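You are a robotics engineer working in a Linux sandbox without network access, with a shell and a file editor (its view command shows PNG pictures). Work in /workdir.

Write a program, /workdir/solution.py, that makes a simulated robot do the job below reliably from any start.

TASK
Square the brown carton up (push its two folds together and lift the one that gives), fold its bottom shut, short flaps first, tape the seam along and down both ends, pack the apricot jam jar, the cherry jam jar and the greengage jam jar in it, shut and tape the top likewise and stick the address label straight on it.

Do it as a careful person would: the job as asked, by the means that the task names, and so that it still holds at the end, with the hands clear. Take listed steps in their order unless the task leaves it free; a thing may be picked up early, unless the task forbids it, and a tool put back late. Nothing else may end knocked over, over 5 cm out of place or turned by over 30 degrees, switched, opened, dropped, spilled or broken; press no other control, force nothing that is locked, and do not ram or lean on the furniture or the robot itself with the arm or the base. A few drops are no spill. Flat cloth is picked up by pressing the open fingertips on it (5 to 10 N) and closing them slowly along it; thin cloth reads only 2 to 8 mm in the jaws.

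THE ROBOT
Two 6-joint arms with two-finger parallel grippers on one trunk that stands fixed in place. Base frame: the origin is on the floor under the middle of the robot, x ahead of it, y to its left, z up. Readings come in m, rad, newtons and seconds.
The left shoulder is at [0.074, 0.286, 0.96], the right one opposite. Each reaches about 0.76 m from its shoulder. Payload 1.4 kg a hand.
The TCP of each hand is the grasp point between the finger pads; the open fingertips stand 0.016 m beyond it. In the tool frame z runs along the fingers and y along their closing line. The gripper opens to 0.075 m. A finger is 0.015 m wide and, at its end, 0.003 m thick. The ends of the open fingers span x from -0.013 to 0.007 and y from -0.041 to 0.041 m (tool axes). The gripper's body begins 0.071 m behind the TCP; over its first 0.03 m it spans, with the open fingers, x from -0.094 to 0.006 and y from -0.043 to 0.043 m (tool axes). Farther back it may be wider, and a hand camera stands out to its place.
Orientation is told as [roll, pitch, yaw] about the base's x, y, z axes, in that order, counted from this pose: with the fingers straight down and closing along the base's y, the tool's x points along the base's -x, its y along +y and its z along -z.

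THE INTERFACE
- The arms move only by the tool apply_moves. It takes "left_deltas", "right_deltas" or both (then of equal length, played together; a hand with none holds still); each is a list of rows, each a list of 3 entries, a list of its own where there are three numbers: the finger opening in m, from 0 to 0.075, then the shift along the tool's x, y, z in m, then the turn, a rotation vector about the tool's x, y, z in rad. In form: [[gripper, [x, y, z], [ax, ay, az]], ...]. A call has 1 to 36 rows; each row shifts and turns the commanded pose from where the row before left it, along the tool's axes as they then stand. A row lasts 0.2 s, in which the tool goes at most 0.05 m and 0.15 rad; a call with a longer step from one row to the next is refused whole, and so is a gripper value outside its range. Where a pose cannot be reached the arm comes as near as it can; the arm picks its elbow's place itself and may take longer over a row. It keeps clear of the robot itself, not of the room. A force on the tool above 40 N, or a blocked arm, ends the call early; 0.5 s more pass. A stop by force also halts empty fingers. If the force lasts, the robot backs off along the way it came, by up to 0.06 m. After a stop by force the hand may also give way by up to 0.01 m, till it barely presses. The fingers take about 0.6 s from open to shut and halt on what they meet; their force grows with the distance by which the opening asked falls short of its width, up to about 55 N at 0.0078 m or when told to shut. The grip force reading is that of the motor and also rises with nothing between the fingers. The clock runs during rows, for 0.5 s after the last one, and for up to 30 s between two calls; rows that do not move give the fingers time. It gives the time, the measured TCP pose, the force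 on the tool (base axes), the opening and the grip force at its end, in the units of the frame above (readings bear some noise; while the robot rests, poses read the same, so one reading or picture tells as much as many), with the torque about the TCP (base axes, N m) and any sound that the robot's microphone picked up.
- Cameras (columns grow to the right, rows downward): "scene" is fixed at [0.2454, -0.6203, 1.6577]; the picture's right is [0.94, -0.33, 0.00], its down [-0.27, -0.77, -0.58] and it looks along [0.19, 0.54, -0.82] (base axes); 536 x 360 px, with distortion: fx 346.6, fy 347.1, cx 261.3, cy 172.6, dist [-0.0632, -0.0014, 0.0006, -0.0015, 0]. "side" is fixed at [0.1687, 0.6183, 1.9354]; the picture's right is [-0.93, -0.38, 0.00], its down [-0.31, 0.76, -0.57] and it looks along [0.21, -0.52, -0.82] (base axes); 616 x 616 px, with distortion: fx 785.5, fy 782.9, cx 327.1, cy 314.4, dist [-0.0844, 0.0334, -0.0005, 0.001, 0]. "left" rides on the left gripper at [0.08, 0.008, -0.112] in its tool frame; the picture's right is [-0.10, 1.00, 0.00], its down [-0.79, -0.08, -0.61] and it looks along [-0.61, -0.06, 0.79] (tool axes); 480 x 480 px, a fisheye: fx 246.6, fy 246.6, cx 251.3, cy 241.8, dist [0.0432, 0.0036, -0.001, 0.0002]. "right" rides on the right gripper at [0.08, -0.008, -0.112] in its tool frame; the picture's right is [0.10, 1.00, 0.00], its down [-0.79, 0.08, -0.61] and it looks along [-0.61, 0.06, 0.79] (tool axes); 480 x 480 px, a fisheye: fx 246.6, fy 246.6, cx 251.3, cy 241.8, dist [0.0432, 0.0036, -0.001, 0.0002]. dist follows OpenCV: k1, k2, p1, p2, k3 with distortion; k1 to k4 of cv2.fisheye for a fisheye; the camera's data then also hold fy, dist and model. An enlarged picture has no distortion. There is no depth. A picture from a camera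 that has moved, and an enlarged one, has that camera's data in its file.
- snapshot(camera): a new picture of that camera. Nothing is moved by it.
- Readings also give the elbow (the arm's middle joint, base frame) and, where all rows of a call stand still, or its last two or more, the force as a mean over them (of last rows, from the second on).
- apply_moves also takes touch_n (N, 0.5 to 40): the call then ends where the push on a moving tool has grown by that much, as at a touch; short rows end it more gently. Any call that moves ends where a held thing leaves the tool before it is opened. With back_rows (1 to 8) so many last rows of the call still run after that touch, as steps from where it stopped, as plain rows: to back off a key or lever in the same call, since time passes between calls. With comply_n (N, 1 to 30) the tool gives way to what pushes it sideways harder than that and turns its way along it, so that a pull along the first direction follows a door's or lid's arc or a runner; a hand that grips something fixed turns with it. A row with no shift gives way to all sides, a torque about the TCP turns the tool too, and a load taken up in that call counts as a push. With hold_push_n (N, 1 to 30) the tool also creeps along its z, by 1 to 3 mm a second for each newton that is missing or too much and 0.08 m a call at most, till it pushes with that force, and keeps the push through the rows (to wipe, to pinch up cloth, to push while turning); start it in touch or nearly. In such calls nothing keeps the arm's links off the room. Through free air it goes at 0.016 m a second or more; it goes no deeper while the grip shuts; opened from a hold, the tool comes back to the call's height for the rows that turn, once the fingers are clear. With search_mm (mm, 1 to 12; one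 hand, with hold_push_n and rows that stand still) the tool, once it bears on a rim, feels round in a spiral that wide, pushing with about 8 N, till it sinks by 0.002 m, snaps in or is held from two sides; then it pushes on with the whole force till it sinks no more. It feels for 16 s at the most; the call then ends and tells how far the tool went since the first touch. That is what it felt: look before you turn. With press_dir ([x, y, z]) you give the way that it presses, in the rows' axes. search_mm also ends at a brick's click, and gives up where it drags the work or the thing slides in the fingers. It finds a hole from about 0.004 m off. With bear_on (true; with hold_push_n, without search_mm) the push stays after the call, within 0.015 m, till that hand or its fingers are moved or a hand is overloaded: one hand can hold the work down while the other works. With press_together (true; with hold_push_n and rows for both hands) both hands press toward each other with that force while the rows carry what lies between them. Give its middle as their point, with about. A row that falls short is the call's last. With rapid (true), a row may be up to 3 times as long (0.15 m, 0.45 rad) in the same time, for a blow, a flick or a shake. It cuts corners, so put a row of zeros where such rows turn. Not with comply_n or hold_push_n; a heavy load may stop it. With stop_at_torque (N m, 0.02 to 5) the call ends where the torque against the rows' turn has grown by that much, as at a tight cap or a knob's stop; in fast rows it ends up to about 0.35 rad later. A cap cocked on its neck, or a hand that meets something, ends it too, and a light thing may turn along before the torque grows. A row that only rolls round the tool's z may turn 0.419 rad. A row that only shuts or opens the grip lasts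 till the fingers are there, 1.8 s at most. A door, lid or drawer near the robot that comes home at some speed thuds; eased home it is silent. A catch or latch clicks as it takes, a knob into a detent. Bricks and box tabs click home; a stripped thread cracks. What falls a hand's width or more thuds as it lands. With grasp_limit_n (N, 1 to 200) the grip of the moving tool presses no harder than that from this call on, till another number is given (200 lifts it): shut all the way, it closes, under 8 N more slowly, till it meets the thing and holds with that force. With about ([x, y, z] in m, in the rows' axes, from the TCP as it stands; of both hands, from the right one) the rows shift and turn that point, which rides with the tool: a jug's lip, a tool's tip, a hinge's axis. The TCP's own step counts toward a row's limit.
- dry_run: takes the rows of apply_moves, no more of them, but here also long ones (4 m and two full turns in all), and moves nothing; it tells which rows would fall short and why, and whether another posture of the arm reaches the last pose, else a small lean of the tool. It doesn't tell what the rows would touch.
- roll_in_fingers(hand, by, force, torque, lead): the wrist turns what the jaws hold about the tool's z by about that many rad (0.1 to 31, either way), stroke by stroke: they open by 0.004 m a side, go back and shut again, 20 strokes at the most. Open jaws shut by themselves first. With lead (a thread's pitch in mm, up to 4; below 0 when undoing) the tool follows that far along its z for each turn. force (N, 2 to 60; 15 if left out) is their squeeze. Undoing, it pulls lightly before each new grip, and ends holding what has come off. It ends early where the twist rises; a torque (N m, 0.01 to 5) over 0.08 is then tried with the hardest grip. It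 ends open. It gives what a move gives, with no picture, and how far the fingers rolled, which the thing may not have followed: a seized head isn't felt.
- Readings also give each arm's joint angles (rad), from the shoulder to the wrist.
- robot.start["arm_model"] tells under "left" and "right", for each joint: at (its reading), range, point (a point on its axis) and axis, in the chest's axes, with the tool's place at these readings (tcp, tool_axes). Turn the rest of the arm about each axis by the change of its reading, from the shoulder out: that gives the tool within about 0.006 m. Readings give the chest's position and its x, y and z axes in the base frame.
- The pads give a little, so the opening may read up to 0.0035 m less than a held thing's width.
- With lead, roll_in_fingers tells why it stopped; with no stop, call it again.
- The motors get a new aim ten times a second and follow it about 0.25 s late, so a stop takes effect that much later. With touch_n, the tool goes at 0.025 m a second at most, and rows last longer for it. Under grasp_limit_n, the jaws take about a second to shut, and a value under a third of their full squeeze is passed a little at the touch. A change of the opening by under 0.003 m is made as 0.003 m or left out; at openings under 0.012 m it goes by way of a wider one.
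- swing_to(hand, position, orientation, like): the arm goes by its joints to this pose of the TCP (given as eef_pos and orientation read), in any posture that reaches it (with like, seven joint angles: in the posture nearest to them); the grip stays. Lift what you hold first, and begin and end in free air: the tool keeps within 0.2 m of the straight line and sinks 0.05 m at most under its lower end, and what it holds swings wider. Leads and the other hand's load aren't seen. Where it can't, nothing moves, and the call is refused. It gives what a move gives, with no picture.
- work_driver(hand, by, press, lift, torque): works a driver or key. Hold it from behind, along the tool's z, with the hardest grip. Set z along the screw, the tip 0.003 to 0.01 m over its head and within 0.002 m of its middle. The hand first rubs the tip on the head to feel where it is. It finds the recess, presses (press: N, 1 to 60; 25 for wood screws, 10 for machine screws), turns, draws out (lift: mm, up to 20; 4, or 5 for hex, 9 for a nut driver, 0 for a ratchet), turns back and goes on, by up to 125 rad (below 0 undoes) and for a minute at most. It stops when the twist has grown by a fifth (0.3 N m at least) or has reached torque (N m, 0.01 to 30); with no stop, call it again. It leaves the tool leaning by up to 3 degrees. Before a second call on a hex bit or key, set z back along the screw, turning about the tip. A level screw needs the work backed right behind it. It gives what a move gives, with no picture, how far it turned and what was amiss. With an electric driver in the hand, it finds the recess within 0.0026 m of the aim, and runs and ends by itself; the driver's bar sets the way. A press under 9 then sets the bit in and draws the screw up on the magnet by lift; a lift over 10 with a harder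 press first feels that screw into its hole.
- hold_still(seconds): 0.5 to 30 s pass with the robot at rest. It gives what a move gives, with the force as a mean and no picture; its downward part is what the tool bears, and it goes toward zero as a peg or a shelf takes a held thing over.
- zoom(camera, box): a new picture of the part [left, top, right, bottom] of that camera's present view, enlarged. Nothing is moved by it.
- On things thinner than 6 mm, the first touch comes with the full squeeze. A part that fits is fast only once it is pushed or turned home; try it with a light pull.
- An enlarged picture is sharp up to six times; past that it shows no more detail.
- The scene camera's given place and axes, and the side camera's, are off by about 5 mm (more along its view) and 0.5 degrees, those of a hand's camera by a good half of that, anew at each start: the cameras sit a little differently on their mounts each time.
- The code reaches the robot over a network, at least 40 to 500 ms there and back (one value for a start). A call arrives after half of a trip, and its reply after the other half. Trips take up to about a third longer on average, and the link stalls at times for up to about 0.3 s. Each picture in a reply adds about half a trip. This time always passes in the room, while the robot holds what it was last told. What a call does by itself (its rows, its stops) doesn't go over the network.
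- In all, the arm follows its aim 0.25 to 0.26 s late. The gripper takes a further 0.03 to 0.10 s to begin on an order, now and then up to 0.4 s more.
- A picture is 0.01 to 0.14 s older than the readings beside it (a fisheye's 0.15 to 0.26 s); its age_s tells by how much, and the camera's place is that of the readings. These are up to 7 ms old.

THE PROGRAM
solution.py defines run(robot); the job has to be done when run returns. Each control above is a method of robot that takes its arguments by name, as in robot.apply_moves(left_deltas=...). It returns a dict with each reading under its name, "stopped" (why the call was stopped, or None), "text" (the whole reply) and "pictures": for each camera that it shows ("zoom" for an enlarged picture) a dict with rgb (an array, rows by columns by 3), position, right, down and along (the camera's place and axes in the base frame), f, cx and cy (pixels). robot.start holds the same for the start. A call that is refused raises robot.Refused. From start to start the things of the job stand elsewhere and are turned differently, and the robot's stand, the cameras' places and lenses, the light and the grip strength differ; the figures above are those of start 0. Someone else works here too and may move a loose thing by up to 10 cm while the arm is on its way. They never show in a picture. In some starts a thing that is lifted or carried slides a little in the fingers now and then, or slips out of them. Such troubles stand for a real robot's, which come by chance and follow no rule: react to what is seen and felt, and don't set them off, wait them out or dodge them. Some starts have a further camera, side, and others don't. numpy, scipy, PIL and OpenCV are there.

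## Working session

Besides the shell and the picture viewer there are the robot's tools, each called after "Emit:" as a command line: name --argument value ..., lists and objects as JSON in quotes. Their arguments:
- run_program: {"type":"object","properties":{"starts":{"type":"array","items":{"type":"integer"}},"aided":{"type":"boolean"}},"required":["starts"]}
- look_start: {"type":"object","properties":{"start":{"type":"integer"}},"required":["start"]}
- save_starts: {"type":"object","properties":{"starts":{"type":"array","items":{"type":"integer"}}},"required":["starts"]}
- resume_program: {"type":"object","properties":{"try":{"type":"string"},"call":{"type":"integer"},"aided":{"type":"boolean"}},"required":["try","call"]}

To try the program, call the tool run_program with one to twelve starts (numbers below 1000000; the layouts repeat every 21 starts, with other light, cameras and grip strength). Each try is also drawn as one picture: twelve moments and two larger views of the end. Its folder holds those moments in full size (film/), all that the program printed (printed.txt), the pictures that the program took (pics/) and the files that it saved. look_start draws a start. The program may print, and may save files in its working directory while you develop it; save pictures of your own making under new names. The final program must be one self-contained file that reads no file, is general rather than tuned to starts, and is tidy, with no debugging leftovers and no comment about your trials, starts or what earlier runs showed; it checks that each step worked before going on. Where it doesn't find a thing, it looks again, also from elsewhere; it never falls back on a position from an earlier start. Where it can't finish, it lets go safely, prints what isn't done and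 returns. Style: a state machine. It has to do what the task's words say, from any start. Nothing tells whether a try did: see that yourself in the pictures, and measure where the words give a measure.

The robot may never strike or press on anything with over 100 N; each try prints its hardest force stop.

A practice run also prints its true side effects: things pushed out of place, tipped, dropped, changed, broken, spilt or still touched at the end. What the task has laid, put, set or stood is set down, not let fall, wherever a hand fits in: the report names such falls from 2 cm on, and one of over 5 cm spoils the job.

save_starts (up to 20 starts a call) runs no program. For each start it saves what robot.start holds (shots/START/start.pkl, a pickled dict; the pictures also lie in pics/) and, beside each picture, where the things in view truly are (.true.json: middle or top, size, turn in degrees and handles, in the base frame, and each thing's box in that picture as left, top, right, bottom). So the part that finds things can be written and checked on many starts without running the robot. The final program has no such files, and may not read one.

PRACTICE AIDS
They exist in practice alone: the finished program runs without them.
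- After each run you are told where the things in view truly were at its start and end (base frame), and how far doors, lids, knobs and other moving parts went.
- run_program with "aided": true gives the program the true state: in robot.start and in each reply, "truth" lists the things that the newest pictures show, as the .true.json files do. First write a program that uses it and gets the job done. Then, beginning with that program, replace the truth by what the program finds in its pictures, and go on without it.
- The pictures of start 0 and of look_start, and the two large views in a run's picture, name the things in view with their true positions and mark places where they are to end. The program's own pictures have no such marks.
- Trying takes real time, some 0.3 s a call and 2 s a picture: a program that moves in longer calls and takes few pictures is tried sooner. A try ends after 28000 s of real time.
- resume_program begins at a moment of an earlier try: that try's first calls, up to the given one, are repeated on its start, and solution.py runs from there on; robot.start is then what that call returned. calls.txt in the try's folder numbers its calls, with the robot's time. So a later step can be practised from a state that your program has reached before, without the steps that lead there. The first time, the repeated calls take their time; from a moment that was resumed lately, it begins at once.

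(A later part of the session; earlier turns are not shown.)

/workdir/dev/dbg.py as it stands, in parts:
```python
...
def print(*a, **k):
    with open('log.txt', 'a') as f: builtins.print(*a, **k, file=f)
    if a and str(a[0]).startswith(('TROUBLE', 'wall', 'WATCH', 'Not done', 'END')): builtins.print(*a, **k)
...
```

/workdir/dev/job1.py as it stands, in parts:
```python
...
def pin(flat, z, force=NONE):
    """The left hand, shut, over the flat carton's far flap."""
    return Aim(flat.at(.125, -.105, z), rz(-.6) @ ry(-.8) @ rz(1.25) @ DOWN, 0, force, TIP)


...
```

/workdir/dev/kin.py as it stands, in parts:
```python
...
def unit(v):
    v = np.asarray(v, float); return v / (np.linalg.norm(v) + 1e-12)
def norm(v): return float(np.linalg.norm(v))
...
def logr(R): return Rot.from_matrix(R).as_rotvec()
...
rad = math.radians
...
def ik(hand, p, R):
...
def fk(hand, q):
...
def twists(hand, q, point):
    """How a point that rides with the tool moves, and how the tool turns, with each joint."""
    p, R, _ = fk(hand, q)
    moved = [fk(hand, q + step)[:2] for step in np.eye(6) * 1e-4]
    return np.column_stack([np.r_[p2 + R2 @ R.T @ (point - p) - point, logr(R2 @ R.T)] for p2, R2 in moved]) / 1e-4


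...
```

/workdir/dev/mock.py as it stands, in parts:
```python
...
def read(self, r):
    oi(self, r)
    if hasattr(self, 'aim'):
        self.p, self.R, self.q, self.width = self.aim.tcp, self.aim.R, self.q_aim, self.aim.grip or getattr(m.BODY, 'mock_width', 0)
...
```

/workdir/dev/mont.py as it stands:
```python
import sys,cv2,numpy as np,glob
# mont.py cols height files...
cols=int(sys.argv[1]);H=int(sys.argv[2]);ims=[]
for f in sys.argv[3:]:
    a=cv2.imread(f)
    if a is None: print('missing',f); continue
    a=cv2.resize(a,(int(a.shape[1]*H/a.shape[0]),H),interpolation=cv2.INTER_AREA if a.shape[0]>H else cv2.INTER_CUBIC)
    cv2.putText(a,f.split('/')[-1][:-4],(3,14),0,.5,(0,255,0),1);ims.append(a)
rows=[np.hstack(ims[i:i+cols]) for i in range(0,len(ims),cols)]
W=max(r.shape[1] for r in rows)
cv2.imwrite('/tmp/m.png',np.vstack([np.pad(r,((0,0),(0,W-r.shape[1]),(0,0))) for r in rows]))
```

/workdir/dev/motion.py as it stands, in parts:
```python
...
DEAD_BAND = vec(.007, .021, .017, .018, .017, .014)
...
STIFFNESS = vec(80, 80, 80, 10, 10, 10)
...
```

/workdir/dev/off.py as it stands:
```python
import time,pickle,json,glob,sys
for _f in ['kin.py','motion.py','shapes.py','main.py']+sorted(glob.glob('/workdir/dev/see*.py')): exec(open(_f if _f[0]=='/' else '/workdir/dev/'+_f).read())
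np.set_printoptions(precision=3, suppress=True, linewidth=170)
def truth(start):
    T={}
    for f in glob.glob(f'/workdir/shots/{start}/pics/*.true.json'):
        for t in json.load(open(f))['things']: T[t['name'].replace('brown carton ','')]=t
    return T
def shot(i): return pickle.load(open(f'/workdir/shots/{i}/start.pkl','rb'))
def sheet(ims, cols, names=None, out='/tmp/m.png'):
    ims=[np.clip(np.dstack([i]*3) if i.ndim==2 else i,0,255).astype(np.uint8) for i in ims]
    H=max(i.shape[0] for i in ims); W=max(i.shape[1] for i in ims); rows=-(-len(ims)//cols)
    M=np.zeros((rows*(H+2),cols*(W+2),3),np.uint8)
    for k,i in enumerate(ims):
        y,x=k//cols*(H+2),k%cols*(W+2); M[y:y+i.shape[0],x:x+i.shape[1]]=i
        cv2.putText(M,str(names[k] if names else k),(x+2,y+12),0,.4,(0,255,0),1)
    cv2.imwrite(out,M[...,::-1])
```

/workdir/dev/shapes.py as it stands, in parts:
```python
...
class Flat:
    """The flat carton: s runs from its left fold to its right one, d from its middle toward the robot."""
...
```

```bash
cd /workdir/runs; for s in 1 3 5 8 13 17 14 19; do echo "#### $s"; awk '/^== pry/{p=1} /^== stand/{p=0} p' 093_start$s/log.txt | grep -v '^  see' | cut -c1-130 | awk '/^in r/{printf "%s ", $0; next} {print}' | sed -E 's/deg \[[^]]*\]//; s/ w 0.0[0-9]* m [0-9.]+//; s/ +/ /g' | grep -v '^shut l' | head -24; done
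```

```text
#### 1
== pry call 19 t=35.3
down l p [0.607 0.108 0.751] err [-2. 1. 3.] F [-2.3 1.1 4.3]
down r p [ 0.397 -0.026 0.749] err [ 0. -3. 3.] F [-2.8 -3.1 4.7]
in r p [ 0.381 -0.018 0.74 ] err [-6. -1. -2.] F [-2.1 -0.3 0.6] in flap: s 0.264 depth 0.009 off -0.011
in r p [ 0.382 -0.017 0.74 ] err [-5. 1. -2.] F [-2.5 -1. 0.5] in flap: s 0.261 depth 0.009 off -0.011
in r p [ 0.384 -0.015 0.751] err [-4. 2. -5.] F [-0.5 1.8 -3.1] in flap: s 0.258 depth 0.009 off -0.006
in r p [ 0.395 -0.016 0.81 ] err [-0. -0. -4.] F [-0.8 -1.2 -3.3] in flap: s 0.258 depth 0.010 off -0.001
in r p [ 0.419 -0.006 0.806] err [1. 1. 3.] F [-3.3 -2.1 -0.1] in flap: s 0.244 depth 0.028 off -0.006
 in flap: s 0.240 depth 0.031 off 0.002
 bbf=-11 btf=-3 bw=178 fbf=-1 ftf=4 lbf=1 ltf=-3 lw=2 rbf=-0 [0.501, 0.127, 0.86] -93.0 tilt 18
shut r p [ 0.43 -0.004 0.82 ] err [ 9. 2. 14.] F [0.8 0.3 0.8]
== square call 37 t=69.9
tilt 0.6499999999999999 [np.float64(0.17), 0.08, np.float64(0.61), 0.08, np.float64(0.38), 0.08]
 hang bbf=1 btf=-1 bw=175 fbf=-1 ftf=1 lbf=1 ltf=-1 lw=5 rbf=-0 [0.433, 0.228, 1.083] -70.0 tilt 54
 door bbf=-4 btf=-1 bw=45 fbf=-1 ftf=1 lbf=1 ltf=-1 lw=135 rbf=-0 [0.453, -0.046, 1.027] -72.0 tilt 50
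 sprung bbf=0 btf=-1 bw=91 fbf=-1 ftf=1 lbf=1 ltf=-1 lw=89 rbf=-0 [0.381, 0.053, 1.004] -71.0 tilt 54
#### 3
== pry call 19 t=36.8
down l p [0.559 0.05 0.752] err [-1. -3. 4.] F [-3.6 2. 5.5]
down r p [ 0.356 -0.082 0.75 ] err [2. 2. 4.] F [-1.2 -2.1 4.5]
in r p [ 0.336 -0.084 0.739] err [-8. -5. -4.] F [-3.9 -0.6 2.5] in flap: s 0.265 depth 0.003 off -0.012
in r p [ 0.336 -0.084 0.739] err [-7. -5. -4.] F [-4.1 -2. 1.9] in flap: s 0.265 depth 0.002 off -0.012
in r p [ 0.337 -0.082 0.75 ] err [-7. -3. -7.] F [-1.6 0.5 -2.7] in flap: s 0.263 depth 0.003 off -0.008
in r p [ 0.351 -0.079 0.812] err [-1. -2. -3.] F [ 0.1 0.3 -2.3] in flap: s 0.257 depth 0.003 off -0.004
in r p [ 0.377 -0.064 0.807] err [2. 3. 2.] F [-3. -1.6 -0.4] in flap: s 0.242 depth 0.028 off -0.009
 in flap: s 0.237 depth 0.031 off -0.000
 bbf=-11 btf=-3 bw=178 fbf=-1 ftf=4 lbf=1 ltf=-3 lw=2 rbf=1 [0.453, 0.069, 0.86] -91.0 tilt 18
shut r p [ 0.385 -0.062 0.817] err [ 9. 5. 10.] F [2.4 0.4 0. ]
== square call 37 t=71.4
tilt 0.7 [np.float64(0.18), 0.37, np.float64(0.74), 0.37, np.float64(0.45), 0.37]
 hang bbf=0 btf=-1 bw=175 fbf=-1 ftf=1 lbf=1 ltf=-1 lw=5 rbf=0 [0.445, 0.185, 1.096] -70.0 tilt 49
 door bbf=-3 btf=-1 bw=45 fbf=-1 ftf=1 lbf=1 ltf=-1 lw=135 rbf=0 [0.462, -0.083, 1.032] -70.0 tilt 48
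 sprung bbf=0 btf=-1 bw=92 fbf=-1 ftf=1 lbf=1 ltf=-1 lw=88 rbf=0 [0.39, 0.014, 1.005] -70.0 tilt 51
#### 5
== pry call 19 t=31.7
down l p [0.624 0.195 0.757] err [ 4. -2. 9.] F [-3.3 1.1 4.6]
down r p [0.44 0.026 0.751] err [ 2. -3. 5.] F [-3.9 -2.4 5.9]
in r p [0.424 0.031 0.744] err [-3. -1. -0.] F [-4.3 -3.1 3.3] in flap: s 0.260 depth 0.009 off -0.007
in r p [0.424 0.031 0.744] err [-3. -1. -0.] F [-5.2 -2.9 2.2] in flap: s 0.260 depth 0.009 off -0.007
in r p [0.424 0.033 0.75 ] err [-4. 1. -8.] F [-0.6 0.3 -2.7] in flap: s 0.257 depth 0.009 off -0.003
in r p [0.437 0.036 0.812] err [ 2. 1. -4.] F [-1.8 -0.6 -2.1] in flap: s 0.256 depth 0.011 off -0.000
in r p [0.455 0.052 0.809] err [-1. 4. 3.] F [-2.4 -1.2 0.4] in flap: s 0.241 depth 0.027 off -0.004
 in flap: s 0.236 depth 0.032 off 0.005
 bbf=-9 btf=-1 bw=178 fbf=-0 ftf=2 lbf=0 ltf=-2 lw=2 rbf=-0 rtf=1 rw=2 [0.512, 0.197, 0.864] -82.0 tilt None
shut r p [0.466 0.058 0.827] err [ 8. 9. 18.] F [ 2.3 0.7 -0.2]
== square call 39 t=65.6
tilt 0.7 [np.float64(0.29), 0.07, np.float64(0.66), 0.07, np.float64(0.3), 0.07]
 hang bbf=0 btf=-1 bw=175 fbf=-0 ftf=1 lbf=0 ltf=-1 lw=5 rbf=-0 rtf=1 rw=5 [0.442, 0.251, 1.092] -70.0 tilt None
 door bbf=-2 btf=-1 bw=45 fbf=-0 ftf=1 lbf=0 ltf=-1 lw=135 rbf=-0 rtf=1 rw=135 [0.464, -0.027, 1.03] -71.0 tilt None
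 sprung bbf=-0 btf=-1 bw=92 fbf=-0 ftf=1 lbf=0 ltf=-1 lw=88 rbf=-0 rtf=1 rw=88 [0.392, 0.072, 0.999] -70.0 tilt None
#### 8
== pry call 19 t=33.5
down l p [0.565 0.15 0.751] err [-2. -1. 3.] F [-2.9 1.4 5.7]
down r p [0.341 0.048 0.752] err [1. 0. 6.] F [-1.3 -2.1 5.6]
in r p [0.321 0.054 0.742] err [-10. -1. -3.] F [-2.9 -3.4 2.1] in flap: s 0.255 depth 0.006 off -0.009
in r p [0.322 0.054 0.742] err [-10. -1. -3.] F [-5.2 -3.2 2.2] in flap: s 0.255 depth 0.005 off -0.009
in r p [0.325 0.051 0.745] err [ -7. -4. -14.] F [-2.6 1.2 -2.1] in flap: s 0.254 depth 0.005 off -0.007
in r p [0.339 0.05 0.805] err [ -1. -5. -12.] F [-1.1 1.2 -2. ] in flap: s 0.251 depth 0.007 off -0.002
in r p [0.368 0.064 0.81 ] err [4. 3. 3.] F [-1.8 -2.5 1. ] in flap: s 0.233 depth 0.031 off -0.006
 in flap: s 0.230 depth 0.033 off 0.002
 bbf=-11 btf=-2 bw=178 fbf=-0 ftf=3 lbf=1 ltf=-2 lw=2 None None tilt 17
shut r p [0.375 0.066 0.819] err [9. 4. 9.] F [0.6 0.6 1.2]
== square call 35 t=65.0
tilt 0.7 [np.float64(0.24), 0.05, np.float64(0.61), 0.05, np.float64(0.3), 0.05]
 hang bbf=0 btf=-1 bw=175 fbf=-0 ftf=1 lbf=1 ltf=-1 lw=5 None None tilt 49
 door bbf=-1 btf=-1 bw=45 fbf=-0 ftf=1 lbf=1 ltf=-1 lw=135 None None tilt 51
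 sprung bbf=-1 btf=-1 bw=92 fbf=-0 ftf=1 lbf=0 ltf=-1 lw=88 [0.394, 0.07, 1.003] -67.0 tilt 51
#### 13
== pry call 19 t=31.4
down l p [0.651 0.046 0.755] err [ 3. -2. 7.] F [-3.6 1.3 4.2]
down r p [ 0.444 -0.093 0.751] err [ 2. -2. 5.] F [-3.8 -0.4 5.2]
in r p [ 0.425 -0.087 0.739] err [-6. -2. -4.] F [-2.3 -1.3 1.3] in flap: s 0.257 depth 0.009 off -0.012
in r p [ 0.426 -0.087 0.739] err [-5. -1. -4.] F [-3.9 -0.2 2.1] in flap: s 0.256 depth 0.009 off -0.012
in r p [ 0.428 -0.086 0.752] err [-4. -1. -5.] F [-0.7 0. -2.6] in flap: s 0.254 depth 0.008 off -0.005
in r p [ 0.443 -0.083 0.819] err [4. 0. 4.] F [-1.1 -0.6 -2.5] in flap: s 0.251 depth 0.010 off -0.002
!! [38] stopped in row 4 (left hand): the arm was blocked; the commanded pose is now the measured one []
in r p [ 0.469 -0.072 0.847] err [0. 0. 0.] F [ 0. -0.3 0.8] in flap: s 0.238 depth 0.025 off 0.029
== pry call 39 t=68.2
!! [40] thud
down l p [0.625 0.039 0.754] err [2. 1. 6.] F [-4.6 2.2 4.9]
down r p [ 0.422 -0.105 0.75 ] err [2. 1. 4.] F [-0.4 -1.2 4.9]
in r p [ 0.401 -0.101 0.741] err [-8. -9. -3.] F [-7. -2.3 4.8] in flap: s 0.247 depth 0.009 off -0.010
in r p [ 0.403 -0.1 0.741] err [-7. -9. -3.] F [-6.3 -2.9 4.8] in flap: s 0.247 depth 0.009 off -0.010
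in r p [ 0.409 -0.091 0.757] err [-0. 0. -1.] F [-0.8 -1.2 -1.9] in flap: s 0.236 depth 0.015 off -0.008
in r p [ 0.428 -0.081 0.827] err [11. 9. 12.] F [-0.4 0.4 -3. ] in flap: s 0.227 depth 0.018 off -0.002
!! [59] stopped in row 4 (left hand): the arm was blocked; the commanded pose is now the measured one []
in r p [ 0.451 -0.079 0.852] err [0. 0. 0.] F [-0.2 -0.3 0.2] in flap: s 0.226 depth 0.030 off 0.030
== pry call 60 t=96.1
down l p [0.591 0.018 0.757] err [ 5. -0. 9.] F [-2.2 1.6 3.6]
down r p [ 0.394 -0.139 0.748] err [ 1. -1. 2.] F [-5.1 -0.9 7.4]
in r p [ 0.379 -0.145 0.738] err [-4. -1. -6.] F [-3.9 -1.3 2.2] in flap: s 0.265 depth 0.009 off -0.013
in r p [ 0.38 -0.144 0.738] err [-3. -1. -6.] F [-3.6 -0.6 1.1] in flap: s 0.265 depth 0.009 off -0.013
#### 17
== pry call 19 t=33.4
down l p [0.578 0.157 0.754] err [ 2. -0. 6.] F [-0.5 1. 3.9]
down r p [ 0.408 -0.029 0.75 ] err [-3. -0. 4.] F [-3.2 -0.1 6.8]
in r p [ 0.395 -0.029 0.741] err [-6. -2. -3.] F [-4.4 -2. 2.4] in flap: s 0.264 depth -0.005 off -0.010
in r p [ 0.396 -0.028 0.741] err [-5. -2. -3.] F [-4.8 -2.2 2.9] in flap: s 0.264 depth -0.005 off -0.010
in r p [ 0.395 -0.027 0.752] err [-5. -0. -6.] F [-0.7 0.1 -2.5] in flap: s 0.262 depth -0.005 off -0.004
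in r p [ 0.409 -0.024 0.814] err [ 1. -2. -2.] F [ 0.3 -1.3 -3.4] in flap: s 0.263 depth -0.002 off -0.003
in r p [ 0.426 -0.005 0.806] err [-2. 3. 1.] F [-3.3 -3.2 0.2] in flap: s 0.246 depth 0.018 off -0.008
 in flap: s 0.241 depth 0.024 off -0.001
 bbf=-9 btf=-2 bw=178 fbf=0 ftf=4 lbf=0 ltf=-3 lw=2 [0.48, 0.15, 0.862] -78.0 tilt 18
shut r p [0.436 0.002 0.822] err [ 7. 9. 14.] F [0.9 0.4 0.3]
== square call 37 t=67.1
tilt 0.6499999999999999 [np.float64(0.25), 0.12, np.float64(0.71), 0.12, np.float64(0.39), 0.12]
 hang bbf=1 btf=-1 bw=175 fbf=0 ftf=1 lbf=0 ltf=-1 lw=5 [0.454, 0.223, 1.067] -73.0 tilt 54
 door bbf=-8 btf=-1 bw=45 fbf=0 ftf=1 lbf=0 ltf=-1 lw=135 [0.469, -0.056, 1.037] -75.0 tilt 45
 sprung bbf=-1 btf=-1 bw=93 fbf=0 ftf=1 lbf=0 ltf=-1 lw=87 [0.403, 0.051, 1.001] -74.0 tilt 52
#### 14
== pry call 19 t=28.1
down l p [0.537 0.032 0.755] err [ 3. -1. 7.] F [0.6 1.6 4.4]
down r p [ 0.335 -0.123 0.748] err [-3. -5. 2.] F [-6.2 -0.8 13.5]
in r p [ 0.316 -0.12 0.74 ] err [-11. -7. -1.] F [-12. -1.7 11.9] in flap: s 0.273 depth -0.004 off -0.011
in r p [ 0.317 -0.12 0.74 ] err [-11. -7. -1.] F [-13.5 -1.8 14. ] in flap: s 0.273 depth -0.003 off -0.011
in r p [ 0.318 -0.12 0.746] err [-9. -6. -9.] F [-2. 0.7 -3.2] in flap: s 0.271 depth -0.004 off -0.007
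in r p [ 0.332 -0.117 0.806] err [-4. -6. -7.] F [-1.3 0.3 -2.1] in flap: s 0.267 depth -0.002 off -0.010
in r p [ 0.358 -0.098 0.801] err [ 0. 2. -2.] F [-3.5 -1.3 0.1] in flap: s 0.247 depth 0.025 off -0.016
 in flap: s 0.243 depth 0.028 off -0.005
 bbf=-9 btf=-3 bw=178 fbf=-1 ftf=4 lbf=2 ltf=-4 lw=2 rbf=9 None None tilt 18
shut r p [ 0.368 -0.096 0.815] err [8. 3. 9.] F [ 3.3 1.2 -0.3]
== pry call 50 t=78.2
down l p [0.539 0.034 0.755] err [ 3. -3. 7.] F [-1.1 0.3 5.7]
down r p [ 0.352 -0.139 0.748] err [-2. -6. 2.] F [-5.5 -0.4 10.9]
!! [75] stopped in row 5 (right hand): the force on the tool passed its limit at 49 N (the readings are from after the stop); the 
in r p [ 0.323 -0.149 0.775] err [0. 0. 0.] F [-1.2 -0.3 1.8] in flap: s 0.283 depth -0.015 off 0.024
== pry call 76 t=111.0
down l p [0.556 0.039 0.753] err [2. 0. 5.] F [-3.5 1.4 5.4]
down r p [ 0.37 -0.128 0.751] err [ 4. -5. 5.] F [-3.5 -1.9 6.8]
in r p [ 0.348 -0.135 0.741] err [-9. -6. -5.] F [-2.7 -0.1 2.6] in flap: s 0.273 depth -0.004 off -0.010
in r p [ 0.348 -0.134 0.741] err [-9. -6. -5.] F [-3.7 -0.2 2.7] in flap: s 0.273 depth -0.004 off -0.010
in r p [ 0.349 -0.134 0.755] err [-8. -5. -6.] F [-0.7 -0.5 -2.4] in flap: s 0.271 depth -0.004 off -0.005
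in r p [ 0.365 -0.128 0.821] err [ 0. -2. 3.] F [ 0.4 -0.8 -1.9] in flap: s 0.266 depth -0.003 off -0.006
in r p [ 0.389 -0.102 0.815] err [4. 1. 6.] F [-2.4 -2.5 -0.4] in flap: s 0.244 depth 0.025 off -0.008
#### 19
== pry call 19 t=36.8
down l p [0.603 0.035 0.755] err [4. 2. 7.] F [-2.1 1.1 4.2]
down r p [ 0.392 -0.102 0.752] err [ 2. -1. 6.] F [-3.1 -1.4 6.2]
in r p [ 0.373 -0.1 0.741] err [-8. -4. -4.] F [-5. -0.6 2.4] in flap: s 0.261 depth -0.002 off -0.010
in r p [ 0.373 -0.1 0.741] err [-7. -4. -3.] F [-4.7 -1.6 3.5] in flap: s 0.261 depth -0.002 off -0.010
in r p [ 0.374 -0.097 0.753] err [-6. -1. -6.] F [-1.9 -0.1 -2.8] in flap: s 0.258 depth -0.002 off -0.003
in r p [ 0.391 -0.092 0.819] err [3. 2. 2.] F [-1.6 0.5 -2.1] in flap: s 0.252 depth 0.002 off -0.003
!! [36] stopped in row 4 (left hand): the arm was blocked; the commanded pose is now the measured one []
in r p [ 0.418 -0.082 0.849] err [0. 0. 0.] F [-0.5 0.5 -0.8] in flap: s 0.241 depth 0.017 off 0.027
== pry call 37 t=74.8
down l p [0.57 0.02 0.758] err [ 4. -2. 10.] F [-2.3 0.8 3.7]
down r p [ 0.362 -0.123 0.75 ] err [ 1. -5. 4.] F [-4.1 -1.5 6.8]
in r p [ 0.341 -0.11 0.741] err [-10. -7. -2.] F [-6.3 -2.2 6.7] in flap: s 0.253 depth -0.002 off -0.010
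in r p [ 0.342 -0.11 0.741] err [-9. -7. -2.] F [-8. -2.1 5.9] in flap: s 0.253 depth -0.003 off -0.010
in r p [ 0.344 -0.107 0.75 ] err [-8. -4. -7.] F [-4. 0.3 -1.9] in flap: s 0.248 depth -0.003 off -0.005
in r p [ 0.362 -0.097 0.817] err [3. 4. 2.] F [ 1.6 0.1 -2.4] in flap: s 0.237 depth 0.003 off -0.004
in r p [ 0.386 -0.092 0.81 ] err [4. 9. 5.] F [-2.3 -0.8 -0.2] in flap: s 0.233 depth 0.027 off -0.008
 in flap: s 0.230 depth 0.030 off -0.001
 bbf=-10 btf=-1 bw=178 fbf=-0 ftf=3 lbf=1 ltf=-2 lw=2 rbf=0 [0.455, 0.037, 0.862] -87.0 tilt 18
shut r p [ 0.393 -0.091 0.82 ] err [ 9. 9. 12.] F [ 2.8 0.2 -0.4]
== square call 58 t=104.7
tilt 0.6499999999999999 [np.float64(0.16), 0.28, np.float64(0.73), 0.28, np.float64(0.47), 0.28]
 hang bbf=0 btf=-1 bw=175 fbf=-0 ftf=1 lbf=1 ltf=-1 lw=5 rbf=0 [0.444, 0.177, 1.089] -68.0 tilt 54
 door bbf=-2 btf=-1 bw=45 fbf=-0 ftf=1 lbf=1 ltf=-1 lw=135 rbf=0 [0.464, -0.09, 1.031] -69.0 tilt 52
```

```bash
cd /workdir/dev; cat > /tmp/t1.py <<'E'
exec(open('/workdir/dev/off.py').read())
src=open('/workdir/dev/job1.py').read().split('class Job')[0]; MOCK=False; exec(src)
def lead(hand,aim):
    q=ik(hand,aim.tcp,aim.R)[0]; t=twists(hand,q,aim.p)[:3].T@aim.force/STIFFNESS
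    out=[]
    for l in (t, t+DEAD_BAND*np.sign(t)):
        p,R,_=fk(hand,q+l); out+= [round(norm(p-aim.tcp),3), round(norm(logr(R.T@aim.R)),2)]
    return out,np.round(t,3)
for c,y in (((.53,-.026),3.6),((.556,-.027),4.7),((.526,.066),-9.6),((.44,-.02),-7.4),((.5,.05),0)):
    f=Flat(c,rad(y)); push=unit(-f.n-f.e*.48)
    for F,pf in ((6,0),(8,0),(8,2.2),(8,3.2)):
        print(c,F,pf,lead('left',pin(f,.008,-Z*F-push*pf/2)))
E
OMP_NUM_THREADS=1 timeout 100 python3 /tmp/t1.py; cat old/job1_pre.py | grep -n -A34 "def pry" | cut -c1-190; for s in 0 16; do sed -n 28,34p ../runs/093_start$s/calls.txt | cut -c1-300; done
```

```text
(0.53, -0.026) 6 0 ([0.062, 0.17, 0.088, 0.23], array([-0.   ,  0.045,  0.028,  0.095,  0.03 , -0.017]))
(0.53, -0.026) 8 0 ([0.083, 0.23, 0.108, 0.28], array([-0.   ,  0.061,  0.037,  0.127,  0.04 , -0.022]))
(0.53, -0.026) 8 2.2 ([0.088, 0.24, 0.113, 0.3], array([ 0.007,  0.063,  0.04 ,  0.141,  0.023, -0.022]))
(0.53, -0.026) 8 3.2 ([0.091, 0.25, 0.116, 0.31], array([ 0.01 ,  0.063,  0.041,  0.147,  0.015, -0.022]))
(0.556, -0.027) 6 0 ([0.064, 0.17, 0.09, 0.23], array([-0.   ,  0.047,  0.029,  0.095,  0.031, -0.017]))
(0.556, -0.027) 8 0 ([0.086, 0.23, 0.111, 0.28], array([-0.   ,  0.063,  0.038,  0.126,  0.042, -0.022]))
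(0.556, -0.027) 8 2.2 ([0.091, 0.24, 0.116, 0.3], array([ 0.007,  0.065,  0.041,  0.14 ,  0.024, -0.022]))
(0.556, -0.027) 8 3.2 ([0.093, 0.25, 0.118, 0.31], array([ 0.011,  0.066,  0.042,  0.146,  0.016, -0.022]))
(0.526, 0.066) 6 0 ([0.058, 0.16, 0.083, 0.22], array([-0.   ,  0.044,  0.026,  0.088,  0.037, -0.017]))
(0.526, 0.066) 8 0 ([0.077, 0.21, 0.102, 0.27], array([-0.   ,  0.059,  0.035,  0.118,  0.049, -0.022]))
(0.526, 0.066) 8 2.2 ([0.084, 0.23, 0.109, 0.29], array([ 0.005,  0.061,  0.039,  0.137,  0.035, -0.023]))
(0.526, 0.066) 8 3.2 ([0.087, 0.25, 0.112, 0.3], array([ 0.007,  0.062,  0.041,  0.145,  0.029, -0.023]))
(0.44, -0.02) 6 0 ([0.057, 0.17, 0.082, 0.22], array([-0.   ,  0.041,  0.025,  0.099,  0.026, -0.017]))
(0.44, -0.02) 8 0 ([0.076, 0.22, 0.1, 0.28], array([-0.   ,  0.054,  0.033,  0.132,  0.035, -0.022]))
(0.44, -0.02) 8 2.2 ([0.082, 0.24, 0.106, 0.3], array([ 0.006,  0.056,  0.037,  0.148,  0.018, -0.023]))
(0.44, -0.02) 8 3.2 ([0.085, 0.25, 0.109, 0.31], array([ 0.008,  0.057,  0.039,  0.155,  0.011, -0.023]))
(0.5, 0.05) 6 0 ([0.055, 0.16, 0.079, 0.21], array([-0.   ,  0.041,  0.025,  0.089,  0.036, -0.017]))
(0.5, 0.05) 8 0 ([0.073, 0.21, 0.097, 0.27], array([-0.   ,  0.055,  0.033,  0.119,  0.049, -0.022]))
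(0.5, 0.05) 8 2.2 ([0.079, 0.23, 0.103, 0.28], array([ 0.006,  0.058,  0.037,  0.135,  0.032, -0.023]))
(0.5, 0.05) 8 3.2 ([0.082, 0.24, 0.106, 0.29], array([ 0.008,  0.059,  0.039,  0.143,  0.025, -0.023]))
68:    def pry(self):
69-        """Slides a finger under the upper bottom flap of the flat carton, against the other hand, and pinches it."""
70-        attempt = self.attempt('open the flat carton', 6)
71-        flat = self.find_flat()
72-        opening, tip = .06, vec(-.003, .033, .016)
73-        push = unit(-flat.n - flat.e * .48)
74-
75-        def hook(s, d, z, tilt, force=NONE):
76-            return Aim(flat.at(s, d, z), flat.Q @ rz(SKEW) @ ry(-tilt) @ rz(math.pi / 2) @ DOWN, opening, force, tip)
77-
78-        def pin(z, force=NONE):
79-            return Aim(flat.at(.125, -.105, z), rz(-.6) @ ry(-.8) @ rz(1.25) @ DOWN, 0, force, TIP)
80-
81-        low = first_in_reach(np.arange(.95, .6, -.05), lambda tilt: [('right', hook(.275, .146, -.005, tilt))])
82-        self.move(left=pin(.13).but(by_joints=True), right=hook(.265, .13, .15, low).but(by_joints=True), speed=.25)
83-        self.picture('right')
84-        self.move(left=pin(.04), right=hook(.265, .1, .03, low), speed=.2)
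85-        self.settle('left', 'right')
86-        self.picture('left'); self.picture('right')
87-        self.move(left=pin(.008, -Z * 2), right=hook(.265, .1, .006, low, -Z * 2), speed=.05)
88-        self.show('down')
89-        level = self.right.at(tip)[2] - .005 + (0, -.003, .003, 0, -.006, .006)[attempt] - TABLE
90-        self.move(left=pin(.008, -Z * 6), right=[hook(.27, .11, level + .022, low), hook(.275, .146, level + .016, low),
91-                                                     hook(.275, .144, level, low)], speed=.07)
92-        self.settle('right', within=.0015)
93-        self.show('hover')
94-        for s, d, z, tilt, force in (.26, .11, -.002, low, 0), (.26, .11, .012, low + .05, 1.2), (.258, .102, .07, 1.02, 2), \
95-                                    (.248, .079, .06, 1.02, 3.2):
96-            stopped = self.move(right=hook(s, d, level + z, tilt, push * force + Z * (z > .01) * .5),
97-                                left=pin(.008, -Z * 6 - push * force / 2), speed=.05)
98-            self.show('in', 'right'); self.depth()
99-            if stopped:
100-                break
101-        else:
102-            self.move(right=self.right.aim.but(point=TIP, grip=0, shift=self.right.R[:, 1] * .03), rest=3)
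28 49.1 s apply_moves
29 51.3 s apply_moves
30 53.0 s apply_moves
31 54.1 s apply_moves
32 56.0 s apply_moves
33 59.1 s apply_moves
34 60.4 s apply_moves
28 48.9 s apply_moves
29 51.0 s apply_moves
30 52.2 s apply_moves
31 53.3 s apply_moves
32 55.1 s apply_moves
33 56.2 s apply_moves
34 58.3 s apply_moves
```

```bash
cd /workdir/runs; f() { awk '/^== fetch_gun/{p=1} /^== tip_over/{p=0} p' 093_start$1/log.txt | sed -E 's/deg \[[^]]*\]//; s/ +/ /g; s/\. / /g; s/\.\]/]/g; s/; the commanded pose is now the measured one//; s/ btf=[-0-9]+ bw=[-0-9]+//; s/ (ftf|ltf|rtf|rw)=[-0-9]+//g' | cut -c1-165; }; f 3 | head -60; echo; f 1 | head -70
```

```text
== fetch_gun call 150 t=311.5
 see [154] tape gun r 0.025 score 0.76 (0.606 -0.243) yaw -91.9 | 0.3s
shut r p [ 0.606 -0.245 0.765] err [ 0 -2 -0] F [-2.7 -0.3 3.6] w 0.0219 m 0.20
== aim_gun call 158 t=326.9
 see [162] carton l 0.025 score 0.45 (0.433 -0.023) yaw -30.4 skew -0.00 [88, 88, 50, 39] | err 7 -5 yaw 0.6 skew -0.00 true 87 87 51 39 0.2s
roller 0.53 -0.010 [-4 -5 -0]
== shut_flaps call 164 t=336.3
hold l p [0.358 0.02 0.909] err [-7 4 -5] F [-0.4 1.2 23.4] w 0.0393 m 0.72
 bbf=90 fbf=90 lbf=90 lw=90 rbf=90 [0.428, -0.016, 0.906] -31.0 tilt 90
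 see [170] carton l 0.01 score 0.29 (0.433 -0.015) yaw -32.0 skew -0.01 [90, 90, 92, 92] | err 5 1 yaw -1.0 skew -0.00 true 90 90 90 90 0.2s
== tape_far_end call 170 t=345.7
roll 0.121 -0.068 -10 1 0 at [117 9 -79] true [113 -0 -78] F [ 3 1 -4] 
roll 0.117 -0.058 -10 6 0 at [111 8 -70] true [115 0 -69] F [ 7 2 -5] 
roll 0.117 -0.040 -10 7 0 at [110 8 -53] true [114 -0 -52] F [ 7 -1 -6] 
roll 0.117 -0.016 -10 6 0 at [110 11 -30] true [114 3 -29] F [ 5 0 -7] rip
roll 0.117 -0.006 -5 3.2 0 at [112 13 -12] true [115 4 -12] F [ 6 1 -3] 
roll 0.117 0.000 -5 3.2 0 at [113 12 -11] true [114 4 -11] F [ 3 1 -6] 
roll 0.117 0.006 -5 3.2 0 at [113 9 -8] true [114 2 -7] F [ 2 1 -5] 
roll 0.117 0.012 -5 3.2 0 at [111 8 1] true [111 -1 2] F [ 2 0 -5] 
roll 0.117 0.018 -5 3.2 0 at [97 9 11] true [98 -0 12] F [ 0 -0 -4] 
roll 0.100 0.012 0 0 9 at [86 9 8] true [82 1 12] F [ 0 -1 6] rip
== tape_seam call 180 t=361.9
roll 0.080 0.012 0 1.2 9 at [83 10 8] true [81 2 12] F [2 1 6] 
roll 0.055 0.012 0 1.2 9 at [61 13 8] true [59 6 12] F [2 1 5] rip
roll 0.027 0.012 0 1.2 9 at [29 10 8] true [27 2 12] F [2 1 5] rip
steady l p [0.446 0.032 0.913] err [-1 0 -1] F [ 0 2.1 17.3] w 0.0504 m 0.49
 bbf=90 fbf=90 lbf=90 lw=90 rbf=90 [0.428, -0.018, 0.906] -31.0 tilt 90
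roll -0.015 0.012 16 1.2 9 at [-18 9 8] true [-19 3 11] F [2 1 5] rip
roll -0.050 0.012 36 1.2 9 at [-53 9 8] true [-52 -1 12] F [0 1 4] rip, rip
== tape_near_end call 187 t=378.6
roll -0.072 0.012 54 1.2 9 at [-70 12 7] true [-70 4 11] F [2 1 5] rip
roll -0.090 0.012 54 1.2 7 at [-87 10 8] true [-87 2 11] F [ 1 -1 2] rip
roll -0.102 0.012 54 2 3 at [-108 14 10] true [-109 7 12] F [ 1 -2 -1] rip
roll -0.109 0.012 54 2 3 at [-128 12 -6] true [-130 4 -5] F [ 1 -1 -3] 
roll -0.119 -0.022 54 -2 1.2 at [-123 4 -33] true [-128 -4 -31] F [-2 0 -3] 
roll -0.117 -0.026 54 -5 1.2 at [-120 6 -31] true [-127 -3 -31] F [-5 -3 -4] rip
roll -0.117 -0.044 54 -6 1.2 at [-119 10 -41] true [-129 3 -42] F [-6 -1 -1] rip
roll -0.117 -0.058 54 -6 1.2 at [-120 10 -56] true [-129 3 -57] F [-7 -1 -3] 
roll -0.117 -0.058 42 -2 0 at [-121 15 -51] true [-128 7 -53] F [-3 -2 -5] snap
== leave_tape call 196 t=394.6
left the carton 
 see [201] carton l 0.025 score 0.37 (0.438 -0.019) yaw -31.8 skew -0.01 [90, 90, 51, 90] | err 10 -2 yaw -0.8 skew -0.01 true 90 90 90 90 BAD 0.2s
SUBST the carton leave_tape err 10 -2 yaw -0.8 skew -0.01 true 90 90 90 90 BAD
tape [[0.342, 0.005], [0.321, 0.005], [0.256, 0.004], [0.197, 0.004], [0.334, 0.004]] True
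== return_gun call 202 t=403.2
laid r p [ 0.607 -0.24 0.766] err [1 3 1] F [0.5 1 0.3] w 0.0219 m 0.20
 see [208] tape gun r 0.025 score 0.76 (0.605 -0.238) yaw -91.7 | 0.3s

== fetch_gun call 125 t=264.7
 see [127] tape gun r 0.025 score 0.86 (0.668 -0.186) yaw -89.7 | 0.3s
shut r p [ 0.671 -0.187 0.777] err [ 2 -0 12] F [-2.8 -1.1 1.1] w 0.0218 m 0.11
== aim_gun call 131 t=277.5
 see [135] carton l 0.025 score 0.39 (0.447 0.022) yaw -29.5 skew 0.04 [88, 88, 50, 40] | err 8 1 yaw 1.5 skew 0.03 true 87 88 52 37 0.2s
roller 0.38 -0.005 [ -9 -11 7]
== shut_flaps call 137 t=286.9
hold l p [0.369 0.064 0.909] err [-10 4 -5] F [-0.8 -0.3 23.7] w 0.0396 m 0.75
 bbf=90 fbf=90 lbf=90 lw=89 rbf=90 [0.44, 0.028, 0.906] -32.0 tilt 90
 see [143] carton l 0.01 score 0.22 (0.449 0.030) yaw -31.7 skew 0.00 [90, 90, 91, 87] | err 8 3 yaw 0.3 skew -0.01 true 90 90 90 90 0.2s
== tape_far_end call 143 t=296.3
roll 0.121 -0.068 -10 1 0 at [119 2 -84] true [113 -8 -80] F [ 3 2 -5] 
roll 0.117 -0.058 -10 6 0 at [114 3 -75] true [112 -9 -72] F [ 6 -0 -6] 
roll 0.117 -0.040 -10 7 0 at [113 5 -57] true [113 -8 -54] F [ 7 -1 -5] 
roll 0.117 -0.016 -10 6 0 at [113 6 -34] true [113 -7 -32] F [ 6 -1 -6] rip
roll 0.117 -0.006 -5 3.2 0 at [116 9 -17] true [114 -4 -14] F [ 5 2 -4] 
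roll 0.117 0.000 -5 3.2 0 at [116 7 -14] true [112 -4 -11] F [ 3 0 -5] 
roll 0.117 0.006 -5 3.2 0 at [116 5 -12] true [112 -7 -9] F [ 2 1 -6] 
roll 0.117 0.012 -5 3.2 0 at [116 4 -5] true [112 -10 -3] F [ 3 1 -5] 
roll 0.117 0.018 -5 3.2 0 at [106 3 8] true [101 -8 11] F [ 1 -0 -5] 
roll 0.117 0.024 -5 3.2 0 at [83 -0 11] true [ 77 -12 14] F [-1 -2 -6] 
roll 0.100 0.012 0 0 9 at [83 7 6] true [77 -4 12] F [1 0 6] rip
== tape_seam call 154 t=313.3
roll 0.080 0.012 0 1.2 9 at [82 8 6] true [78 -3 11] F [ 1 -0 5] 
roll 0.055 0.012 0 1.2 9 at [62 9 6] true [57 -1 12] F [2 1 5] rip
roll 0.027 0.012 0 1.2 9 at [31 7 6] true [26 -2 12] F [3 1 5] rip
steady l p [0.459 0.079 0.912] err [-2 2 -2] F [ 0 2.4 15.5] w 0.0505 m 0.46
 bbf=90 fbf=90 lbf=90 lw=89 rbf=90 [0.439, 0.026, 0.906] -32.0 tilt 90
roll -0.015 0.012 16 1.2 9 at [-21 5 7] true [-27 -4 12] F [1 1 4] rip
roll -0.050 0.012 36 1.2 9 at [-53 4 7] true [-59 -5 13] F [ 1 -0 6] rip, rip
== tape_near_end call 161 t=330.1
roll -0.072 0.012 54 1.2 9 at [-69 7 7] true [-74 -0 11] F [0 0 6] rip
roll -0.090 0.012 54 1.2 7 at [-90 8 8] true [-93 -2 12] F [ 0 -2 2] rip
roll -0.102 0.012 54 2 3 at [-116 9 3] true [-123 1 4] F [-1 -2 -2] rip
roll -0.109 0.012 54 2 3 at [-133 2 -12] true [-137 -7 -9] F [ 1 -3 -4] 
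roll -0.119 -0.022 54 -2 1.2 at [-121 -5 -35] true [-128 -12 -33] F [-2 -1 -2] 
roll -0.117 -0.026 54 -5 1.2 at [-118 -1 -31] true [-130 -7 -32] F [-5 -2 -3] rip
roll -0.117 -0.044 54 -6 1.2 at [-118 6 -41] true [-129 -1 -41] F [-7 0 -2] rip
roll -0.117 -0.058 54 -6 1.2 at [-118 6 -56] true [-129 2 -56] F [-6 0 -3] 
roll -0.117 -0.058 42 -2 0 at [-119 10 -53] true [-128 3 -53] F [-3 1 -5] 
roll -0.117 -0.058 32 -2 0 at [-124 12 -52] true [-133 3 -51] F [-4 1 -4] snap
== leave_tape call 171 t=348.0
!! [172] None ['the left forearm leant on something, up to 6 N']
left the carton 
 see [176] carton l 0.025 score 0.28 (0.451 0.025) yaw -32.7 skew 0.05 [90, 90, 54, 94] | err 12 -1 yaw -0.7 skew 0.04 true 90 90 90 90 BAD 0.2s
SUBST the carton leave_tape err 12 -1 yaw -0.7 skew 0.04 true 90 90 90 90 BAD
tape [[0.297, 0.004], [0.147, 0.004], [0.028, -0.002], [0.022, -0.002], [0.305, 0.003]] True
== aim_gun call 177 t=356.0
 see [181] carton l 0.025 score 0.28 (0.453 0.028) yaw -28.8 skew -0.01 [90, 90, 95, 55] | err 14 2 yaw 3.2 skew -0.02 true 90 90 90 90 BAD 0.2s
SUBST the carton aim_gun err 14 2 yaw 3.2 skew -0.02 true 90 90 90 90 BAD
roller 0.44 0.001 [ -9 -11 5]
== shut_flaps call 183 t=363.5
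hold l p [0.352 0.079 0.907] err [-21 12 -7] F [-1.5 1.7 25.6] w 0.0399 m 0.76
 bbf=90 bw=91 fbf=90 lbf=90 lw=89 rbf=90 [0.439, 0.026, 0.906] -32.0 tilt 90
 see [189] carton l 0.01 score 0.24 (0.440 0.032) yaw -28.2 skew 0.06 [90, 90, 93, 94] | err 1 6 yaw 3.8 skew 0.05 true 90 90 90 90 0.2s
== tape_far_end call 189 t=372.8
roll 0.121 -0.068 -10 1 0 at [126 -1 -80] true [122 -14 -76] F [ 3 3 -5] 
roll 0.117 -0.058 -10 6 0 at [121 -2 -70] true [122 -14 -67] F [ 8 1 -5] 
roll 0.117 -0.040 -10 7 0 at [120 -2 -56] true [120 -14 -53] F [ 6 -1 -7] 
roll 0.117 -0.016 -10 6 0 at [121 -1 -32] true [121 -12 -30] F [ 6 -1 -6] rip
roll 0.117 -0.006 -5 3.2 0 at [123 2 -14] true [120 -9 -10] F [ 5 2 -4] rip
roll 0.117 0.000 -5 3.2 0 at [123 1 -13] true [121 -12 -10] F [ 3 0 -6] 
roll 0.117 0.006 -5 3.2 0 at [124 -1 -9] true [121 -14 -7] F [ 3 0 -6] 
roll 0.117 0.012 -5 3.2 0 at [115 -2 5] true [112 -14 8] F [ 2 -0 -4] 
roll 0.117 0.018 -5 3.2 0 at [93 -7 10] true [ 88 -19 13] F [ 0 -0 -4] 
roll 0.100 0.012 0 0 9 at [88 -1 6] true [ 81 -11 12] F [1 0 4] rip
== tape_seam call 199 t=388.6
roll 0.080 0.012 0 1.2 9 at [85 1 6] true [ 81 -11 12] F [ 2 -0 5] 
roll 0.055 0.012 0 1.2 9 at [61 3 6] true [57 -8 12] F [3 2 5] rip
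roll 0.027 0.012 0 1.2 9 at [29 0 6] true [ 25 -11 12] F [2 1 4] rip
```

```bash
cd /workdir/runs; ls 093_start1/*leave_tape*jpg 093_start3/*leave_tape*jpg 093_start14/*leave_tape*jpg 093_start19/*leave_tape*jpg; grep -H '^tape \[' 093_start*/log.txt | cut -c5-; cat ../dev/see3.py | sed -n '/def locate_tape/,$p'; python3 ../dev/mont.py 3 480 $(ls 093_start1/*leave_tape*jpg | sed -n '2p;4p') $(ls 093_start3/*leave_tape*jpg | tail -1) $(ls 093_start14/*leave_tape*jpg | sed -n '2p;4p') $(ls 093_start19/*leave_tape*jpg | tail -1)
```

```text
093_start1/q176_leave_tape_left.jpg
093_start1/q177_leave_tape_left.jpg
093_start1/q220_leave_tape_left.jpg
093_start1/q221_leave_tape_left.jpg
093_start1/q264_leave_tape_left.jpg
093_start1/q265_leave_tape_left.jpg
093_start1/q309_leave_tape_left.jpg
093_start1/q310_leave_tape_left.jpg
093_start1/q358_leave_tape_left.jpg
093_start1/q359_leave_tape_left.jpg
093_start14/q262_leave_tape_left.jpg
093_start14/q263_leave_tape_left.jpg
093_start19/q198_leave_tape_left.jpg
093_start19/q199_leave_tape_left.jpg
093_start3/q201_leave_tape_left.jpg
093_start3/q202_leave_tape_left.jpg
start1/log.txt:tape [[0.297, 0.004], [0.147, 0.004], [0.028, -0.002], [0.022, -0.002], [0.305, 0.003]] True
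start1/log.txt:tape [[0.298, -0.003], [0.127, -0.001], [0.039, -0.006], [0.023, -0.006], [0.404, -0.003]] True
start1/log.txt:tape [[0.326, 0.004], [0.177, 0.005], [0.049, 0.0], [0.038, 0.0], [0.335, 0.004]] True
start1/log.txt:tape [[0.312, 0.004], [0.169, 0.004], [0.048, -0.001], [0.035, -0.001], [0.321, 0.004]] True
start1/log.txt:tape [[0.288, -0.002], [0.114, -0.002], [0.039, -0.007], [0.03, -0.007], [0.412, -0.003]] True
start13/log.txt:tape [[0.025, -0.033], [0.173, -0.005], [0.119, -0.004], [0.015, 0.002], [0.007, -0.002]] True
start14/log.txt:tape [[0.352, 0.002], [0.462, 0.002], [0.446, 0.001], [0.394, 0.0], [0.284, 0.002]] True
start17/log.txt:tape [[0.005, 0.033], [0.244, -0.001], [0.49, -0.001], [0.449, 0.0], [0.005, -0.026]] True
start17/log.txt:tape [[0.006, 0.033], [0.222, 0.001], [0.461, 0.001], [0.418, 0.001], [0.017, -0.011]] True
start19/log.txt:tape [[0.377, 0.002], [0.471, 0.002], [0.405, 0.002], [0.306, 0.002], [0.209, 0.001]] True
start3/log.txt:tape [[0.342, 0.005], [0.321, 0.005], [0.256, 0.004], [0.197, 0.004], [0.334, 0.004]] True
start5/log.txt:tape [[0.016, -0.004], [0.191, -0.01], [0.041, -0.011], [0.038, -0.004], [0.02, -0.016]] True
start5/log.txt:tape [[0.01, 0.024], [0.076, -0.004], [0.044, -0.003], [0.031, -0.004], [0.011, -0.002]] True
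def locate_tape(picture, centre, across, along, length):
    """A strip of the orange tape that runs along through about that centre: how clearly it shows, and how far across it lies."""
    view = View(picture, centre, (.13, length), .001, across, along)
    r, g, b = np.moveaxis(view.rgb + 8, -1, 0)
    profile = (np.log(np.sqrt(r * g) / b) * view.seen).sum(0) / (view.seen.sum(0) + 1e-6)
    rise = np.convolve(profile, np.repeat([1., -1.], 8) / 8, 'valid')
    clear = np.convolve(view.seen.mean(0) > .25, np.ones(16), 'valid') > 15
    edges = np.array([rise[:-48], -rise[48:]]) * [clear[:-48], clear[48:]]
    score = edges.min(0) + edges.mean(0)
    return float(score.max() / 2), (score.argmax() - (len(score) - 1) / 2) * .001
```

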